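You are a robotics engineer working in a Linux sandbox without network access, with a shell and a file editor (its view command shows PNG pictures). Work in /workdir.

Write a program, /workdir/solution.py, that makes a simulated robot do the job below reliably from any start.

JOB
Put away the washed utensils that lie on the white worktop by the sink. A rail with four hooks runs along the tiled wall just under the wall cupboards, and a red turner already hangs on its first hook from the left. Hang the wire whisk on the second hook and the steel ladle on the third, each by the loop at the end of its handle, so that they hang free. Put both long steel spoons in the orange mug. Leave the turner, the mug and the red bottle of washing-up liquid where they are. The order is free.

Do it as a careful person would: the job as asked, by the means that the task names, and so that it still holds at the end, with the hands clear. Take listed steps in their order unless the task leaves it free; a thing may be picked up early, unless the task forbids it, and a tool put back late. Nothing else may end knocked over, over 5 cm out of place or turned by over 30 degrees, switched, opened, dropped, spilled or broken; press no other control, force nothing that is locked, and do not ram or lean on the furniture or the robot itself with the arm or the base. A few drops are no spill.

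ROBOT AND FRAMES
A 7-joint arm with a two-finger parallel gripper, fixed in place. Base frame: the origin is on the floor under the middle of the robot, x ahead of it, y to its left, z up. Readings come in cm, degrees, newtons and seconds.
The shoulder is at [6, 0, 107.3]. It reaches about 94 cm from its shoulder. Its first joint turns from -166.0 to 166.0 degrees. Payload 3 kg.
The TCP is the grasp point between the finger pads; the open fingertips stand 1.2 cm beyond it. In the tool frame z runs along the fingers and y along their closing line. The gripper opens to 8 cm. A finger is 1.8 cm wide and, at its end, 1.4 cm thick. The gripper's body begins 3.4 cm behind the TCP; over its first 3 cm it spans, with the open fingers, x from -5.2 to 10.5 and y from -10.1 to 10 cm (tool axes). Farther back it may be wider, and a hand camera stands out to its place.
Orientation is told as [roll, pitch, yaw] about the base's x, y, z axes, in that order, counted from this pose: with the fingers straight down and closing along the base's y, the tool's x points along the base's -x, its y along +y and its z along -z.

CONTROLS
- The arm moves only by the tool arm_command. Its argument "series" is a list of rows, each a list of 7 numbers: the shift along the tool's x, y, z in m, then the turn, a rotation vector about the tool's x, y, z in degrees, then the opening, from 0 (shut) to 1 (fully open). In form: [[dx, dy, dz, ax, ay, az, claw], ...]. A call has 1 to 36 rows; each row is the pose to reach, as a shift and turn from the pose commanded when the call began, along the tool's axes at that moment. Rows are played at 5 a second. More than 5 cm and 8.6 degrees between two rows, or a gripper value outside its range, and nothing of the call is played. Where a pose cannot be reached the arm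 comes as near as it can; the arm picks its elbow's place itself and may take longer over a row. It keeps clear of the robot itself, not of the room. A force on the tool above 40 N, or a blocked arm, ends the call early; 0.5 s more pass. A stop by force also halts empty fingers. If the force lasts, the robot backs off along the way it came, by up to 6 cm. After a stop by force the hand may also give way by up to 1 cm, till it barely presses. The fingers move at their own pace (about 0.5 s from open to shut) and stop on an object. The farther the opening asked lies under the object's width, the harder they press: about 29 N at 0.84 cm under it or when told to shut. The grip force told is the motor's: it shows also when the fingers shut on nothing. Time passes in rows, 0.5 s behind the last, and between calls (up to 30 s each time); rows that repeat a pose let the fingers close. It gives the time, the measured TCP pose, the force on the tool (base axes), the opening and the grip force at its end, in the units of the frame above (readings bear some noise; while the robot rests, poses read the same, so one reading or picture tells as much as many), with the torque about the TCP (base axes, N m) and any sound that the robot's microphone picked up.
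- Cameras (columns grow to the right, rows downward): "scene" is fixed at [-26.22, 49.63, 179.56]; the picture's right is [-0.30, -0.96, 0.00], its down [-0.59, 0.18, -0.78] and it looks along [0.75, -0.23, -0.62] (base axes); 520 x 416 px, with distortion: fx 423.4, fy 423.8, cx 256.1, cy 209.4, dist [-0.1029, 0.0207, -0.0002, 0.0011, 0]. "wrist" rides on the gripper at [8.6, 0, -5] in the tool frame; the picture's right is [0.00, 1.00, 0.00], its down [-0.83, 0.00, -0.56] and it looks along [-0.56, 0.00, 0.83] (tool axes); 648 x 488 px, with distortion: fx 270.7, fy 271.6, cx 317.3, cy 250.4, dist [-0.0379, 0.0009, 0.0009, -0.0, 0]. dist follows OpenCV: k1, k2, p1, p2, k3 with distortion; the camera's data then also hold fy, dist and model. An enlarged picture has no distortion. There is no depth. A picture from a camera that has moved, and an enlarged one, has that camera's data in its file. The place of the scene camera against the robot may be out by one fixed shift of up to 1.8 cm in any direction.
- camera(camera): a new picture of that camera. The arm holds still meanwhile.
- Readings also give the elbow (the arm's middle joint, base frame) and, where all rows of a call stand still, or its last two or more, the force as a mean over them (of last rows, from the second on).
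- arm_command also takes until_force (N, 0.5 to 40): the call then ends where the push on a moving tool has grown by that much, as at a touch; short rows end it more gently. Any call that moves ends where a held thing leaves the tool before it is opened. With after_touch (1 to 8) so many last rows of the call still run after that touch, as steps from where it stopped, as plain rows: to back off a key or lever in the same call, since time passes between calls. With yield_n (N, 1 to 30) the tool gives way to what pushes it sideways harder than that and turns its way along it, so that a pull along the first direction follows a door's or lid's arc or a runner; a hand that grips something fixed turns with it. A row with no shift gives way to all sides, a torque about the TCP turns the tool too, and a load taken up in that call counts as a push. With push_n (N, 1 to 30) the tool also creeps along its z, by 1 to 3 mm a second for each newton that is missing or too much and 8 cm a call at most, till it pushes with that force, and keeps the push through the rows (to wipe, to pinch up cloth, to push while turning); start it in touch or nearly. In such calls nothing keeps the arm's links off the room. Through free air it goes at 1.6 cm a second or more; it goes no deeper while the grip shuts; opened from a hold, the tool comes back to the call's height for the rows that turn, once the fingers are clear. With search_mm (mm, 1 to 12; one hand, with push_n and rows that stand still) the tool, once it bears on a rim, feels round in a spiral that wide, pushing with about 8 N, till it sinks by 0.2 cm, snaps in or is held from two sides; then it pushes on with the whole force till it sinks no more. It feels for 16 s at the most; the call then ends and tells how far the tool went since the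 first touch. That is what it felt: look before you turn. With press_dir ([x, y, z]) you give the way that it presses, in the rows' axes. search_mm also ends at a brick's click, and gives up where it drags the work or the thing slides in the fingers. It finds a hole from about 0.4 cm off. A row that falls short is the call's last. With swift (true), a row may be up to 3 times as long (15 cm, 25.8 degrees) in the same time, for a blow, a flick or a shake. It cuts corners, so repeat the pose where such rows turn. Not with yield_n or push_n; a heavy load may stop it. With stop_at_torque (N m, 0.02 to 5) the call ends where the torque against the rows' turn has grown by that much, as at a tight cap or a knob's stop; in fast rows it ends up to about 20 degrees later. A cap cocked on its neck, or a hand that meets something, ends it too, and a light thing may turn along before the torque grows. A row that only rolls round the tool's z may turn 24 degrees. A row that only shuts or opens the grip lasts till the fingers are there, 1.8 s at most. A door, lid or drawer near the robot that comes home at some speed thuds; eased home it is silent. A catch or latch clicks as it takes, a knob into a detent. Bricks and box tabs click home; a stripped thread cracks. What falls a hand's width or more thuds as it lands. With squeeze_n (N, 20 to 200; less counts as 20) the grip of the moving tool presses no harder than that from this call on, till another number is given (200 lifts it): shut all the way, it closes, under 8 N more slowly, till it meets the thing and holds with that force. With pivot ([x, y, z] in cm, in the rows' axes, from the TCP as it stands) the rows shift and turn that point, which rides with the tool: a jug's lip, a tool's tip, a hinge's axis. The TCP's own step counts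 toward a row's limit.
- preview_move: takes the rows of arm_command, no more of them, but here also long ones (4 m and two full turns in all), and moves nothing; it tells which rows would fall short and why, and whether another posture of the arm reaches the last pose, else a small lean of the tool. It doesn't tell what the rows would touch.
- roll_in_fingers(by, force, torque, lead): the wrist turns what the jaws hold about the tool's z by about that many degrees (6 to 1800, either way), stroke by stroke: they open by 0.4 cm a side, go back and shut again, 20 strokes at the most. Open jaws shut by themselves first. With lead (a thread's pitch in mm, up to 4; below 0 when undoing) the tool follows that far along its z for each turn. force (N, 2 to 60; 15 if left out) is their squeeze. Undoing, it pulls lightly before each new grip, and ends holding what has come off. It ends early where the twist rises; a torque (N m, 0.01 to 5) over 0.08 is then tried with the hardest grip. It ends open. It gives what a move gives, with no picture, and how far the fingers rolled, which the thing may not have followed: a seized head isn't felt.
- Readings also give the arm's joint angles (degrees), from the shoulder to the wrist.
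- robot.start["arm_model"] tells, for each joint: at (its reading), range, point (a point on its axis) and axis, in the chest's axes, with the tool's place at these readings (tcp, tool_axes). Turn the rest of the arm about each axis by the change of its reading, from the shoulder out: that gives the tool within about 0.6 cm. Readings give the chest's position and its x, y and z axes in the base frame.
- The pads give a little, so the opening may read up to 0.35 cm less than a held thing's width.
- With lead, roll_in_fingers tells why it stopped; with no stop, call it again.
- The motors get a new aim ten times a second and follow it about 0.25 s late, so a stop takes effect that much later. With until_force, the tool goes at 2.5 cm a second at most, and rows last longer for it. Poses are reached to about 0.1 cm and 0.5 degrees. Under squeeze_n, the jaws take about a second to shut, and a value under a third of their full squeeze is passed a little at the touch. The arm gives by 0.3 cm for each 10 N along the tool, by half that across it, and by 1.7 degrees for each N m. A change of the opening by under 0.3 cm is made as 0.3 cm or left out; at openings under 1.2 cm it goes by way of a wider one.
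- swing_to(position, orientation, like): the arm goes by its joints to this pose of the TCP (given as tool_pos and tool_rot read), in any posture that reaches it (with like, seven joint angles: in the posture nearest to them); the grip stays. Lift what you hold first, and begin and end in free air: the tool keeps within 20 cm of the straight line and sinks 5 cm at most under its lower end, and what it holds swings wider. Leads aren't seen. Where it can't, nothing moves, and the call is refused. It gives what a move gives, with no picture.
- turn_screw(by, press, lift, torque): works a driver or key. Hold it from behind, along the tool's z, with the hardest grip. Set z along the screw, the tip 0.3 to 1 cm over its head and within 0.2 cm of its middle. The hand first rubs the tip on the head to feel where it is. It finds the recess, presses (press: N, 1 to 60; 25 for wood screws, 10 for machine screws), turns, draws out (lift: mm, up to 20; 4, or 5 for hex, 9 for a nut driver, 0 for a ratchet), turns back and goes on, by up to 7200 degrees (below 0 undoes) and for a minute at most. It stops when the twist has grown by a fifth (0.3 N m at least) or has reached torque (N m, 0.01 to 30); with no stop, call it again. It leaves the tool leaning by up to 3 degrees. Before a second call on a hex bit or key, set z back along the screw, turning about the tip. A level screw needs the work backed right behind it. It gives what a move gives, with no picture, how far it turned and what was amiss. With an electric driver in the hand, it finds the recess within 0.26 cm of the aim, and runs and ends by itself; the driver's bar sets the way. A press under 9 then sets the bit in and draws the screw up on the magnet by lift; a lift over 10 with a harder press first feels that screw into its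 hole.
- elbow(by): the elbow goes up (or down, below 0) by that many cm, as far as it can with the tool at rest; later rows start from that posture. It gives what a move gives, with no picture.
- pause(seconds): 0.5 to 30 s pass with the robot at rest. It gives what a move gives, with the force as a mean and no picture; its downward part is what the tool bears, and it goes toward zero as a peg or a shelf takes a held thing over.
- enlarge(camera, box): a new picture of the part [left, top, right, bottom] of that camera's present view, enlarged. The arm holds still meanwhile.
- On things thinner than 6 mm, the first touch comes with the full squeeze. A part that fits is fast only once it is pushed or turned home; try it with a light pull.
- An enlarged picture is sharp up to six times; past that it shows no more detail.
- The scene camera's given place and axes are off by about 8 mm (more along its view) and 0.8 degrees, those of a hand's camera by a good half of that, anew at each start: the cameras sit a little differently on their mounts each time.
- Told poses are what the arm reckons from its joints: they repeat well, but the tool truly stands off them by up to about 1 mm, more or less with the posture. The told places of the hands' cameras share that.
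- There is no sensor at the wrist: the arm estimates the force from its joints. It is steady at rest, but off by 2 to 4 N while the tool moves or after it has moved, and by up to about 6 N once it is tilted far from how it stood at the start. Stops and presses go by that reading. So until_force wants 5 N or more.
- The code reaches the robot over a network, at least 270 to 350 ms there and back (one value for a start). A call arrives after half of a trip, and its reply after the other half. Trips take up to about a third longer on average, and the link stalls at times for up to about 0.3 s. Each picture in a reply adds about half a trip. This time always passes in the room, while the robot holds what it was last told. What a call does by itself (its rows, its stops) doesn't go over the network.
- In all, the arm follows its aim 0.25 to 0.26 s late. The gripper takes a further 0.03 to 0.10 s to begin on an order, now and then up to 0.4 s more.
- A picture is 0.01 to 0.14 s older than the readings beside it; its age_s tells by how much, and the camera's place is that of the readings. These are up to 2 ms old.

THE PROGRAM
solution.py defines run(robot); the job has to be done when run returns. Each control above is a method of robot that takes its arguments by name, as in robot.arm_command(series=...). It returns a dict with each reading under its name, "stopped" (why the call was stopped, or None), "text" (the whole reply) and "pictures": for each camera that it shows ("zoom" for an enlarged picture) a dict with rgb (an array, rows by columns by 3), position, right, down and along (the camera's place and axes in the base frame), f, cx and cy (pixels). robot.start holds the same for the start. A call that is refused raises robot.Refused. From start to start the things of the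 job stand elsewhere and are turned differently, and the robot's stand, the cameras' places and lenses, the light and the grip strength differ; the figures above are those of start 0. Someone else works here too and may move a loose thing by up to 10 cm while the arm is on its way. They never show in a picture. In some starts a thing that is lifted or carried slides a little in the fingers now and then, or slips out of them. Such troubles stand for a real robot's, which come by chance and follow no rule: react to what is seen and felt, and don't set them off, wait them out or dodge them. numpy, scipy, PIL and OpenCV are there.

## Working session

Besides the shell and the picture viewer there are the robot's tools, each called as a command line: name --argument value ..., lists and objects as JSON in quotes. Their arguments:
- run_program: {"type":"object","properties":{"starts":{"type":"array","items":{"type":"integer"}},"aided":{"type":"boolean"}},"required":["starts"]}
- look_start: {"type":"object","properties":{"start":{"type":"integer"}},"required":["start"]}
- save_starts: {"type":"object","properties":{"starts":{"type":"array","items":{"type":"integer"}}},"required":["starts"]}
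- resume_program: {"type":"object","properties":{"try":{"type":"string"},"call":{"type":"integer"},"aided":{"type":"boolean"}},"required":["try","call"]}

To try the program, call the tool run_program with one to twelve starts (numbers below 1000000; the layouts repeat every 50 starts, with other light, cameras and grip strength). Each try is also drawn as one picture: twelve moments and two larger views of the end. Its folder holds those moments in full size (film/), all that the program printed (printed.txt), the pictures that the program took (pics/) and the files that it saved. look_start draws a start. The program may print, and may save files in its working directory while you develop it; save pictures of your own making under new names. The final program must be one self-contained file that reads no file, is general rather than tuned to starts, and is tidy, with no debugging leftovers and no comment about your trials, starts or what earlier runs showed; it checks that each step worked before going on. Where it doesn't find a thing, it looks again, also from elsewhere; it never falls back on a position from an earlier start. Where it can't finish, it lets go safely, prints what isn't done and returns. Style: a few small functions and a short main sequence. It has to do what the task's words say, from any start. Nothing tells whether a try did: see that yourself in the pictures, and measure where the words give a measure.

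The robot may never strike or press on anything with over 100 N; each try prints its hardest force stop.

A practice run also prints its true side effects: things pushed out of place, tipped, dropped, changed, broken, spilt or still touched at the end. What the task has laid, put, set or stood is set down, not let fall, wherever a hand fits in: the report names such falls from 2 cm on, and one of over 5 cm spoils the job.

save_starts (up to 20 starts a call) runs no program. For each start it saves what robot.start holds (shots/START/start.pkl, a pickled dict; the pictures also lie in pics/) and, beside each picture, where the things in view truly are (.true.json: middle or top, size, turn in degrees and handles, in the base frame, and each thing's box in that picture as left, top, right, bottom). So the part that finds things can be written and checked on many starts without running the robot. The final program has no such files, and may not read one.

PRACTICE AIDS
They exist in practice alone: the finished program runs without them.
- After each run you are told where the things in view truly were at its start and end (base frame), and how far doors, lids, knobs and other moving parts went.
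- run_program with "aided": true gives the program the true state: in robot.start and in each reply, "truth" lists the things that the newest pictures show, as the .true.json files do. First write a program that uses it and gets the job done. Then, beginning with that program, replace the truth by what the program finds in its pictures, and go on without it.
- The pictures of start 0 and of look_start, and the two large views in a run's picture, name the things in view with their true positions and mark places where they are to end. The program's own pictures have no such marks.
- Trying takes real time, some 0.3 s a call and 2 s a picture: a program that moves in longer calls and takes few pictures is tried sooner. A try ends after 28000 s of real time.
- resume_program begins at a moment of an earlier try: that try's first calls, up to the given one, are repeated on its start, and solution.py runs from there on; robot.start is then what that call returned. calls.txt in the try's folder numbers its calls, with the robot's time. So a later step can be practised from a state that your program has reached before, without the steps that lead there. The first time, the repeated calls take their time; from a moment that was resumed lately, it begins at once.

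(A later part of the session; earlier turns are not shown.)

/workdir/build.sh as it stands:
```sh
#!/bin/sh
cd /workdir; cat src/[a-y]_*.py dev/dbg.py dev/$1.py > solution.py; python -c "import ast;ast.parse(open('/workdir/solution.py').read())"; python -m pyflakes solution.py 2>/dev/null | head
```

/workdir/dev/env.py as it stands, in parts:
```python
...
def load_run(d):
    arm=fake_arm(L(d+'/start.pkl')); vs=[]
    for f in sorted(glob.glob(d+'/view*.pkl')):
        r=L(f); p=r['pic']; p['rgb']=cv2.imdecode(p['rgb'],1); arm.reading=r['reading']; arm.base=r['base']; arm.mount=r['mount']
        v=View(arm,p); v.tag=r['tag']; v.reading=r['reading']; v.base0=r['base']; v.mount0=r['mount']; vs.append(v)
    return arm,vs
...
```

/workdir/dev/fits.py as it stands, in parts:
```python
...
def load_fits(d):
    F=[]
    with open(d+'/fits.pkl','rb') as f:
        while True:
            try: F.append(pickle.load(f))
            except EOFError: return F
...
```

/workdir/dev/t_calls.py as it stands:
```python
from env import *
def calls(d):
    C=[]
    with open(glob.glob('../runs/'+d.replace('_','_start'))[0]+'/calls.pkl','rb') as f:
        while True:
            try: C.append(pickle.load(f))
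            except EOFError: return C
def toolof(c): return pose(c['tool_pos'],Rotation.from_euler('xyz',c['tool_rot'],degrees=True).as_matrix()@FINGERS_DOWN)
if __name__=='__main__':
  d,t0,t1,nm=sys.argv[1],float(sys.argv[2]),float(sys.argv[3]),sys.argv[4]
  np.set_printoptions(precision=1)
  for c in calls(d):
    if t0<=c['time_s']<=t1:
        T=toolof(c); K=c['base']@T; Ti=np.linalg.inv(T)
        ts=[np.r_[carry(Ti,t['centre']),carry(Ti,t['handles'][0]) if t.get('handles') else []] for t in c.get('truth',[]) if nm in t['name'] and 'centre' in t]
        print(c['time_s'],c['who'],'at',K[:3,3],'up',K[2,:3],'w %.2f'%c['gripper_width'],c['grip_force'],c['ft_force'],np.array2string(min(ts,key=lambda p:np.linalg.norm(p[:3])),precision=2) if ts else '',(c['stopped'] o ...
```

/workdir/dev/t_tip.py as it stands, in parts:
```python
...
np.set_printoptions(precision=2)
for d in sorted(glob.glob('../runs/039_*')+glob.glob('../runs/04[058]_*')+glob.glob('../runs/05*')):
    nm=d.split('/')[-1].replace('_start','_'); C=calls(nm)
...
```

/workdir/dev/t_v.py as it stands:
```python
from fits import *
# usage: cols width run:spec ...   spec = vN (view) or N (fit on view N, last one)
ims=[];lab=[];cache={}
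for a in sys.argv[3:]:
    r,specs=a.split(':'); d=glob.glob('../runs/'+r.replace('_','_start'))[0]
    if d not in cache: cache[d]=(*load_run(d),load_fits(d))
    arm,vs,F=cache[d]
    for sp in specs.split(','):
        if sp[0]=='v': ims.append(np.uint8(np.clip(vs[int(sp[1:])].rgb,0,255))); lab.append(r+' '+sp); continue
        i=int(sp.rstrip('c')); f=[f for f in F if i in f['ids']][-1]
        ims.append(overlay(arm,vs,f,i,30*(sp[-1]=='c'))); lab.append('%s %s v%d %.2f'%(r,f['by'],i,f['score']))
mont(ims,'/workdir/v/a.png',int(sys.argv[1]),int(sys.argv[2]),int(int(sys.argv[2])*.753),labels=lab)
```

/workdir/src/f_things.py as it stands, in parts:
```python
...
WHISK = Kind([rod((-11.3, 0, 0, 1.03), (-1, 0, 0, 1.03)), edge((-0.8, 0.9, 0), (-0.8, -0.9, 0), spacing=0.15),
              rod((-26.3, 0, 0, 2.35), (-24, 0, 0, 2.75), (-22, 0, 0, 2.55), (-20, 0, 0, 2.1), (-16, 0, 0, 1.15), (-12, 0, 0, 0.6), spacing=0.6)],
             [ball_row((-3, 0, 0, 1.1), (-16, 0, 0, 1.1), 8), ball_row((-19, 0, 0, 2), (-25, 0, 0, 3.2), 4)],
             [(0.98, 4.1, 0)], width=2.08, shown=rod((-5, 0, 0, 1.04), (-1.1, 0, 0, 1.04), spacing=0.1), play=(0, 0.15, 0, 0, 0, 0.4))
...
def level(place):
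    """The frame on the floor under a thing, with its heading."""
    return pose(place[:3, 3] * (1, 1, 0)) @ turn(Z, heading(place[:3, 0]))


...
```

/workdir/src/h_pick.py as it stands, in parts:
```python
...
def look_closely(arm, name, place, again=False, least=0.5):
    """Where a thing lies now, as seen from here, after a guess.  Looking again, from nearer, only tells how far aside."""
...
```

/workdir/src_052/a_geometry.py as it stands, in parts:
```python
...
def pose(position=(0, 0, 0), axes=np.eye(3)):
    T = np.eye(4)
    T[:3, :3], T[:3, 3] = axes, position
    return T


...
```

```bash
cd /workdir/runs; grep -B14 -A6 "can't get there" 052_start117/log.txt | cut -c1-200; echo; grep -B12 -A12 "can't get there" 052_start123/log.txt | cut -c1-200; echo; grep -B8 -A12 "met something" 052_start130/log.txt | cut -c1-200; echo; grep -B36 -A3 "would not go over" 052_start159/log.txt | cut -c1-200
```

```text
[331/821] spot second spoon 0.85 [-48.74 -50.72] -95.64
[331/826] spot whisk 0.54 [ -2.48 -13.39] 10.49
[331/831] spot whisk 0.54 [ -2.48 -13.39] 10.50
[397/918] hook whisk 0.69 [  0.06  -0.17 142.65] [31, 32]
[413/945] close whisk 0.86 [-0.52  0.3  -0.04 -0.   -0.    0.01] 0.00 33
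[435/981] close whisk 0.71 [ 0.36 -0.12  0.03 -0.01  0.    0.16] 0.00 35
[435/984] loop 0.42 [ -2.62 -13.18  92.18] 100.16 [34, 36]
[457/1017] close whisk 0.72 [-0.15  0.17 -0.25 79.86  0.38 -0.12] 0.00 37
[462/1025] close whisk 0.73 [-0.    0.02  0.11 79.83 -0.02  0.03] 0.00 38
[466/1030] down [-0.01  0.04 -0.02 -0.07  0.27 -0.14] [0.5, -0.6, -0.1] None
[468/1035] grip 1.98 43.90
[470/1038]    TRUE in hand pick [-4.64  0.31 -2.15  2.32 -0.01  2.02] 
[471/1044] held whisk 1.13 [-0.   -0.19 -0.    0.    0.   -0.18] 1.98 39
[471/1044] bar -0.06 0.93
[471/1044] FAILED the arm can't get there
[473/1050] lay down whisk 1 [ -8.   -16.    91.98 -41.98   3.91   1.5 ]
[490/1085]    TRUE in hand lay_down [-4.81  0.27 -1.87  2.11  0.03  2.31] [-0.17 -0.04  0.28 -0.22  0.04  0.29]
[506/1110] hangs whisk 0.11 40
[518/1127] hangs whisk 0.08 41
[544/1180] spot mug 0.80 [-41.2  -66.93] 64.11
[544/1188] spot ladle 0.79 [-21.98 -24.31] -0.28

[816/1782] end 0.05 0.00
[820/1787] down [-0.03  0.   -0.09 -0.08  0.06  0.09] [-0.3, 0.4, -2.1] None
[822/1792] grip 0.75 37.40
[824/1794]    TRUE in hand pick [-5.1  -0.06  1.4 ] 
[826/1800] held first spoon 1.22 [-0.    0.03  0.    0.   -0.    0.08] 0.75 71
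[826/1800] mug plan (165, 24, 30) 2 [ 12.56  -2.6    9.57 107.89 -22.67 101.15 -41.32]
[834/1817] held first spoon 1.21 [ 0.12  0.07 -0.    0.   -0.    0.03] 0.75 72
[834/1820] close mug 0.76 [ 0.03 -0.02 -0.    0.   -0.    0.84] 0.00 73
[845/1844]    TRUE in hand stand_in_mug [-4.26 -0.11 -1.45] [ 0.84 -0.05 -2.85]
[845/1844] lowered 0 -0.07 [-2.1, 2.1, 1.9] None 0.71
[847/1847]    TRUE in hand stand_in_mug [-6.16  0.48  2.44] [-1.9   0.59  3.9 ]
[854/1857] stands 0.91 165.88 [-0.31  0.14  0.49  0.    0.91 -0.08] 74
[854/1857] FAILED the arm can't get there
[868/1879] hangs whisk 0.78 75
[894/1929] spot mug 0.43 [-50.93 -48.92] -84.72
[894/1937] spot ladle 0.39 [-48.19 -53.69] -98.30
[894/1945] spot ladle 0.40 [-48.42 -53.76] -98.76
[894/1951] spot first spoon 0.61 [-50.81 -24.83] 141.43
[894/1957] spot second spoon 0.50 [-43.74 -31.14] 75.26
[894/1973] again ladle 0.35 [-48.05 -53.75] -98.34
[926/2019] close ladle 0.68 [  0.37   0.54  -0.8  147.92  -2.16 -30.35] 0.00 81
[934/2030] stands 0.93 165.54 [-0.07  0.08 -0.13  0.    0.41 -0.28] 82
[934/2031] slide first spoon [  2.39 -15.82   0.     0.    -0.    -0.  ] (-18.35, 0, -0.22) [   0.38    0.22    1.44 -166.49  -44.61  -29.36] 16
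[944/2045] close first spoon 0.73 [-0.15 -0.31 -0.    0.02 -0.   -0.88] 0.00 83
[944/2045] end -0.00 0.00

[32/197] spot second spoon 0.93 [-55.47 -54.46] -173.10
[32/210] spot whisk 0.56 [-22.46 -13.37] 0.28
[32/217] spot whisk 0.59 [-22.15 -13.18] 0.22
[97/306] hook whisk 0.64 [  0.2   -0.7  142.48] [6, 7]
[109/326] close whisk 0.94 [-0.36  0.05 -0.03 -0.04 -0.    0.5 ] 0.00 8
[121/345] close whisk 0.62 [ 0.2   0.17  0.01 -0.08 -0.    1.17] 0.00 10
[121/348] loop 0.55 [-22.25 -13.17  92.12] 17.75 [9, 11]
[144/381] close whisk 0.83 [ -0.17  -0.18  -0.1  -17.72   0.68  -0.62] 0.00 12
[150/389] FAILED the hand met something on its way
[171/453] spot mug 0.66 [-42.91 -68.42] -124.71
[171/477] spot ladle 0.81 [-22.03 -24.14] 0.07
[171/497] spot first spoon 0.91 [-15.45 -41.4 ] -28.50
[171/517] spot second spoon 0.59 [-55.45 -54.35] -172.79
[171/535] spot whisk 0.57 [-14.17 -15.92] 1.25
[171/552] spot second spoon 0.59 [-55.45 -54.35] -172.80
[171/564] spot whisk 0.57 [-14.14 -15.91] 1.41
[239/660] hook whisk 0.61 [  0.32  -0.27 142.66] [18, 19]
[253/681] close whisk 0.92 [-0.12  0.27 -0.01 -0.03 -0.    0.4 ] 0.00 20
[265/701] close whisk 0.65 [ 0.32 -0.24  0.02 -0.1   0.    1.35] 0.00 22
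[265/704] loop 0.44 [-13.97 -15.82  92.41] 16.40 [21, 23]
[289/738] close whisk 0.85 [ -0.3   -0.41  -0.34 -16.31   0.53  -1.56] 0.00 24

[160/460]    TRUE in hand come_to_hook [-3.9   0.02 -1.49  3.02 -0.03  2.71] [ 0.7   0.07  0.73  0.67 -0.    0.7 ]
[165/477] hook again 0.67 [ 0.07 -0.12  0.05] [16, 17, 18]
[165/480] held whisk 0.61 [ 0.   -0.03  0.    0.   -0.   -0.23] 1.86 19
[165/480] bar 0.74 1.16
[171/489] lowered -0.10 [-1.51  0.09  1.01] [-5.4, 1.7, -2.8] None
[174/496] tug [-2.51 -0.54  0.54] [-6.4, 3.3, -3.3] None
[176/502] held whisk 0.75 [-0.   -0.03 -0.    0.   -0.   -1.47] 1.90 20
[176/502] bar -0.12 0.89
[181/512] lowered -0.40 [-1.68  0.35  1.  ] [-6.5, 3.5, -2.0] None
[184/519]    TRUE in hand lower_loop [-3.73 -0.04 -1.7   2.91  0.14  3.  ] [ 0.17 -0.06 -0.21 -0.11  0.18  0.29]
[184/519] tug [-2.76 -0.27  0.56] [-5.7, 3.6, -3.0] None
[186/526] held whisk 0.74 [-0.    0.06  0.   -0.    0.   -0.91] 1.90 21
[186/526] bar -0.06 0.79
[190/535] lowered 0.20 [-1.26 -0.09  0.99] [-7.2, 4.3, -3.7] None
[194/542] tug [-2.36 -0.7   0.63] [-6.0, 3.8, -2.1] None
[196/549] held whisk 1.02 [-0.    0.11 -0.   -0.    0.   -0.82] 1.90 22
[196/549] bar -0.02 0.74
[200/558] lowered -0.70 [-1.94  0.45  1.04] [-6.5, 3.0, -3.0] None
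[204/566] tug [-3.   -0.12  0.57] [-5.6, 3.8, -3.4] None
[206/572] held whisk 0.88 [ 0.    0.01  0.   -0.    0.   -0.41] 1.90 23
[206/572] bar -0.08 0.67
[210/583] lowered 0.50 [-1.06 -0.25  1.  ] [-7.0, 4.1, -2.7] None
[214/591] tug [-2.09 -0.93  0.59] [-6.4, 3.7, -3.9] None
[216/597] held whisk 0.91 [-0.    0.03  0.   -0.    0.    0.1 ] 1.90 24
[216/597] bar 0.06 0.73
[220/608] lowered -1 [-2.17  0.75  0.86] [-6.4, 3.8, -2.5] None
[224/616] tug [-3.29  0.07  0.5 ] [-6.6, 2.9, -3.4] None
[226/621] held whisk 0.60 [ 0.   -0.17 -0.   -0.   -0.   -0.64] 1.90 25
[226/621] bar -0.14 0.68
[230/631] lowered 0.80 [-0.78 -0.44  1.01] [-6.1, 3.7, -3.0] None
[234/639] tug [-1.85 -1.09  0.6 ] [-6.3, 3.6, -2.7] None
[236/644] held whisk 0.84 [ 0.    0.14  0.   -0.    0.   -0.81] 1.90 26
[236/644] bar 0.02 0.71
[240/654]    TRUE in hand lower_loop [-3.49 -0.22 -1.86  2.71  0.17  3.3 ] [ 0.24 -0.18 -0.16 -0.21  0.03  0.3 ]
[240/654] lowered -1.30 [-2.44  0.87  1.01] [-5.9, 3.5, -2.6] None
[244/661] tug [-3.47  0.2   0.56] [-7.1, 3.9, -2.9] None
[249/673] FAILED the whisk's loop would not go over its hook
[250/678] lay down whisk 1 [-15.75 -16.    91.98   0.     4.1    0.  ]
[267/716]    TRUE in hand lay_down [-3.94 -0.11 -1.47  3.07 -0.03  2.75] [-0.45  0.11  0.4   0.37 -0.2  -0.56]
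[269/720]    TRUE in hand lay_down [-3.91  0.24 -1.44  2.99  0.17  2.71] [ 0.03  0.36  0.03 -0.08  0.21 -0.04]
```

```bash
cd /workdir/dev; cat > t_cl3.py <<'E'
from fits import *
# redo the failing close looks with the present source
for r,ids in (('052_118',(9,19,28,105)),('052_122',(13,)),('052_128',(7,)),('052_117',(13,)),('052_121',(12,))):
    d=glob.glob('../runs/'+r.replace('_','_start'))[0]; arm,vs=load_run(d); F=load_fits(d)
    for i in ids:
        f=[f for f in F if i in f['ids']][-1]; arm.base,arm.mount=f['base'],f['mount']; v=vs[i]; v.index=i
        arm.look=lambda *a: v
        rest=WHISK.rests[0]; mid=WHISK.outline[:,:3].mean(0)*(1,1,0)
        place=level(f['start']@pose(-mid))@rest
        try: look_closely(arm,'whisk',place)
        except Failed as e: print('   ',r,e)
E
./py t_cl3.py
```

```text
close whisk 0.810925304889679 [-0.33 -0.83 -0.02  0.02 -0.   -0.26] 0.0 9
close whisk 0.8002378940582275 [ 0.18 -0.65  0.01  0.03  0.   -0.39] 0.0 19
close whisk 0.792341947555542 [ 0.21  0.13  0.02 -0.01 -0.    0.19] 0.0 28
close whisk 0.7738445997238159 [ 0.27 -0.33  0.02  0.06  0.   -0.78] 0.0 105
close whisk 0.47761438872622347 [ 1.95 -0.61  0.14  0.03  0.   -0.47] 0.0 13
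    052_122 the whisk is no longer where it was seen
close whisk 0.8552832387742542 [ 0.52  0.14  0.04 -0.01 -0.    0.13] 0.0 7
close whisk 0.12380166324200453 [ 0.98  0.64  0.07  0.15 -0.   -2.1 ] 0.0 13
    052_117 the whisk is no longer where it was seen
close whisk 0.33978018199696264 [ 0.03  1.78  0.   -0.14  0.    1.9 ] 0.0 12
    052_121 the whisk is no longer where it was seen
```

```bash
cd /workdir/dev; head -32 ../runs/052_start159/log.txt | cut -c1-180; ./py t_v.py 4 480 052_159:v16,v17,v18,v19,v20,v21,v22,v25,9,11,v14,v15; ./py t_calls.py 052_159 150 200 whisk
```

```text
[0/5] kitchen 0.63 0.48 [39.85 75.02  0.    0.    0.   44.97]
[8/20] kitchen 1.27 0.73 [39.85 75.02  0.    0.    0.   44.97]
[30/86] spot mug 0.92 [-46.89 -69.96] 148.09
[30/118] spot ladle 0.55 [-28.79 -25.16] 14.81
[30/142] spot first spoon 0.88 [-29.75 -59.58] -94.98
[30/164] spot second spoon 0.81 [-50.15 -59.72] -86.07
[30/192] spot whisk 0.34 [-39.4  -17.56] -162.69
[30/221] spot ladle 0.55 [-28.79 -25.16] 14.83
[30/244] spot whisk 0.42 [-39.82 -16.23] -167.27
[90/326] hook whisk 0.95 [ -0.23  -0.09 142.58] [6, 7]
[103/347] close whisk 0.65 [ 0.07  0.26  0.01 -0.08  0.    1.06] 0.00 8
[116/369] close whisk 0.67 [ 0.04  0.11  0.   -0.01  0.    0.09] 0.00 10
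[116/375] loop 0.56 [-39.95 -16.66  92.05] 17.61 [9, 11]
[126/388] close whisk 0.71 [  0.15  -0.34   0.05 -17.52  -0.31  -1.16] 0.00 12
[131/396] close whisk 0.68 [ -0.     0.07  -0.02 -17.65   0.08   0.54] 0.00 13
[135/401] down [-0.02  0.02 -0.04 -0.11  0.06  0.14] [-0.9, 0.1, 0.5] None
[137/406] grip 1.94 39.90
[139/408]    TRUE in hand pick [-4.6  -0.05 -2.21  2.35 -0.03  2.01] 
[141/415] held whisk 0.78 [-0.   -0.1  -0.   -0.   -0.   -0.04] 1.94 14
[141/415] bar -0.12 0.88
[141/416] plan 15 [array([-86., -39.,   6.]), array([-60., -78., -11.])] [  85.68  -27.63    3.2   138.65 -106.19   86.91 -142.13]
[141/416] lead 6
[156/452] held whisk 0.74 [-0.   -0.21  0.   -0.   -0.    0.39] 1.94 15
[156/452] bar 0.14 0.72
[160/460]    TRUE in hand come_to_hook [-3.9   0.02 -1.49  3.02 -0.03  2.71] [ 0.7   0.07  0.73  0.67 -0.    0.7 ]
[165/477] hook again 0.67 [ 0.07 -0.12  0.05] [16, 17, 18]
[165/480] held whisk 0.61 [ 0.   -0.03  0.    0.   -0.   -0.23] 1.86 19
[165/480] bar 0.74 1.16
[171/489] lowered -0.10 [-1.51  0.09  1.01] [-5.4, 1.7, -2.8] None
[174/496] tug [-2.51 -0.54  0.54] [-6.4, 3.3, -3.3] None
[176/502] held whisk 0.75 [-0.   -0.03 -0.    0.   -0.   -1.47] 1.90 20
[176/502] bar -0.12 0.89
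150.2 come_to_hook at [-33.8 -27.1 117. ] up [ 0.9 -0.1 -0.4] w 1.94 40.5 [-4.8, 1.5, -4.3] [-4.58 -0.12 -2.12  2.38 -0.03  1.96] 
151.7 come_to_hook at [-34.4 -28.1 119.7] up [ 0.9  0.2 -0.2] w 1.94 39.8 [-4.0, 3.1, -4.7] [-4.59 -0.04 -2.14  2.46 -0.04  2.06] 
153.1 come_to_hook at [-35.1 -28.2 122.1] up [ 0.8  0.5 -0.1] w 1.94 39.6 [-4.8, 2.2, -4.0] [-4.55 -0.04 -2.16  2.39 -0.07  2.04] 
154.5 come_to_hook at [-36.2 -27.4 124. ] up [0.6 0.8 0.1] w 1.94 39.5 [-5.8, 5.0, -4.9] [-4.51 -0.06 -2.15  2.4   0.    1.97] 
155.9 come_to_hook at [-37.7 -25.7 125.2] up [0.2 0.9 0.3] w 1.94 39.9 [-5.7, 4.0, -2.4] [-4.63 -0.08 -2.11  2.33 -0.01  2.04] 
159.8 come_to_hook at [-12.7  -5.6 137.3] up [0.3 0.9 0.3] w 1.86 40.1 [-6.6, 2.2, -2.9] [-3.9   0.02 -1.49  3.02 -0.03  2.71] 
161.2 thread_whisk at [ -9.2  -3.7 137. ] up [0.3 0.9 0.3] w 1.86 40.1 [-7.1, 2.5, -3.8] [-3.98  0.03 -1.51  3.07  0.    2.66] 
163.4 thread_whisk at [-10.9  -4.7 141.6] up [0.3 0.9 0.3] w 1.86 39.9 [-6.4, 2.7, -3.9] [-3.96  0.01 -1.5   2.98 -0.01  2.66] 
165.1 thread_whisk at [ -9.3  -3.8 141.8] up [0.3 0.9 0.3] w 1.86 40.5 [-6.5, 1.5, -1.1] [-3.92 -0.06 -1.51  2.99  0.04  2.75] 
167.9 lower_loop at [ -9.8  -4.1 141.5] up [0.3 0.9 0.3] w 1.90 40.2 [-5.1, 3.6, -3.5] [-3.86 -0.06 -1.57  2.87  0.07  2.87] 
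170.9 lower_loop at [ -9.9  -4.1 139.9] up [0.3 0.9 0.3] w 1.90 39.3 [-5.4, 1.7, -2.8] [-3.82 -0.05 -1.62  2.99  0.02  2.92] 
174.5 lower_loop at [-10.9  -4.7 139.4] up [0.3 0.9 0.3] w 1.90 40.1 [-6.4, 3.3, -3.3] [-3.79 -0.11 -1.56  2.97  0.1   2.9 ] 
176.1 lower_loop at [-10.9  -4.7 141.1] up [0.3 0.9 0.3] w 1.90 40.1 [-6.4, 2.7, -3.9] [-3.78 -0.05 -1.64  2.93  0.05  2.89] 
177.8 lower_loop at [-10.   -3.8 141.5] up [0.2 0.9 0.3] w 1.90 39.3 [-5.6, 2.4, -3.3] [-3.77 -0.08 -1.6   2.89  0.05  2.88] 
180.8 lower_loop at [ -9.9  -3.8 139.9] up [0.2 0.9 0.3] w 1.90 39.8 [-6.5, 3.5, -2.0] [-3.76 -0.09 -1.65  2.9   0.11  2.96] 
184.2 lower_loop at [-11.   -4.4 139.4] up [0.2 0.9 0.3] w 1.90 39.4 [-5.7, 3.6, -3.0] [-3.73 -0.04 -1.7   2.91  0.14  3.  ] 
185.8 lower_loop at [-11.1  -4.5 141.2] up [0.2 0.9 0.3] w 1.90 40.1 [-5.7, 3.8, -2.5] [-3.67 -0.15 -1.71  2.89  0.16  3.  ] 
187.6 lower_loop at [ -9.5  -4.2 141.5] up [0.2 0.9 0.3] w 1.90 40.0 [-6.4, 3.8, -3.0] [-3.74 -0.08 -1.72  2.91  0.19  2.98] 
190.5 lower_loop at [ -9.5  -4.2 139.9] up [0.2 0.9 0.3] w 1.90 40.2 [-7.2, 4.3, -3.7] [-3.69 -0.13 -1.74  2.86  0.16  2.94] 
194.1 lower_loop at [-10.6  -4.8 139.5] up [0.2 0.9 0.3] w 1.90 39.4 [-6.0, 3.8, -2.1] [-3.67 -0.09 -1.68  2.85  0.11  2.98] 
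195.7 lower_loop at [-10.5  -4.8 141.3] up [0.2 0.9 0.3] w 1.90 39.4 [-6.9, 3.7, -3.9] [-3.72 -0.13 -1.73  2.92  0.14  2.97] 
197.4 lower_loop at [-10.2  -3.7 141.7] up [0.2 0.9 0.2] w 1.90 40.9 [-7.1, 5.3, -3.3] [-3.7  -0.11 -1.72  2.87  0.09  3.02] 
```

View /workdir/v/a.png

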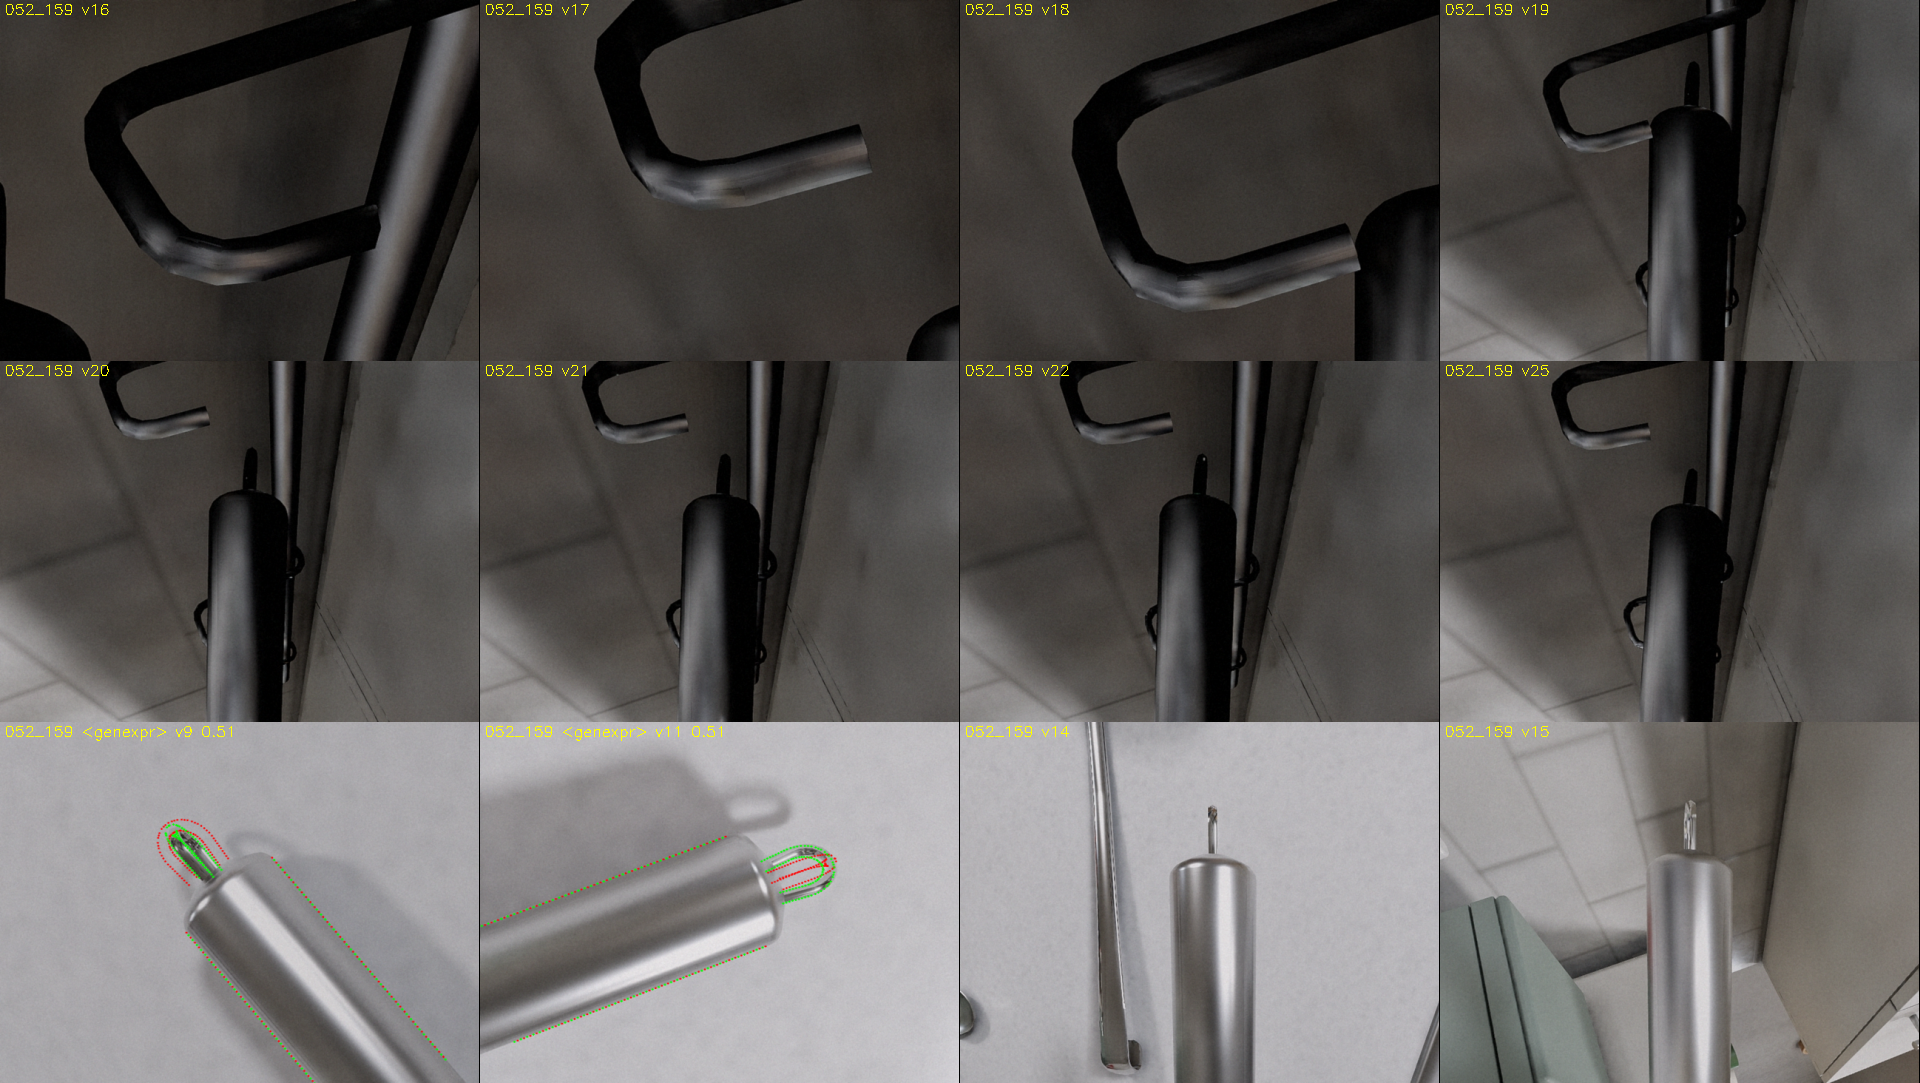

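```bash
cd /workdir/dev; (timeout 280 ./py dry.py 16 20 > /tmp/d1.txt 2>&1 &) ; timeout 280 ./py dry.py 24 28 > /tmp/d2.txt 2>&1; sleep 10; cut -c1-200 /tmp/d1.txt /tmp/d2.txt; cd ..; ./build.sh full; cp -r src src_053
```

```text
16  32s 242 calls OK {'free_hand': np.float64(-2.5), 'swing_to': np.float64(-2.5)} ['lead 7', 'lead 7']
17  34s 244 calls OK {} ['lead 6', 'lead 7']
18  37s 275 calls OK {} ['lead 5', 'lead 7', 'slide first spoon']
19  26s 244 calls OK {} ['lead 7', 'lead 4']
24  30s 259 calls OK {} ['lead 5', 'lead 7', 'slide second spoon']
25  41s 242 calls OK {} ['lead 7', 'lead 7']
26  35s 270 calls OK {'free_hand': np.float64(-4.0), 'swing_to': np.float64(-4.0)} ['lead 5', 'lead 7']
27  36s 273 calls OK {} ['lead 4', 'lead 7', 'slide first spoon', 'slide second spoon']
```

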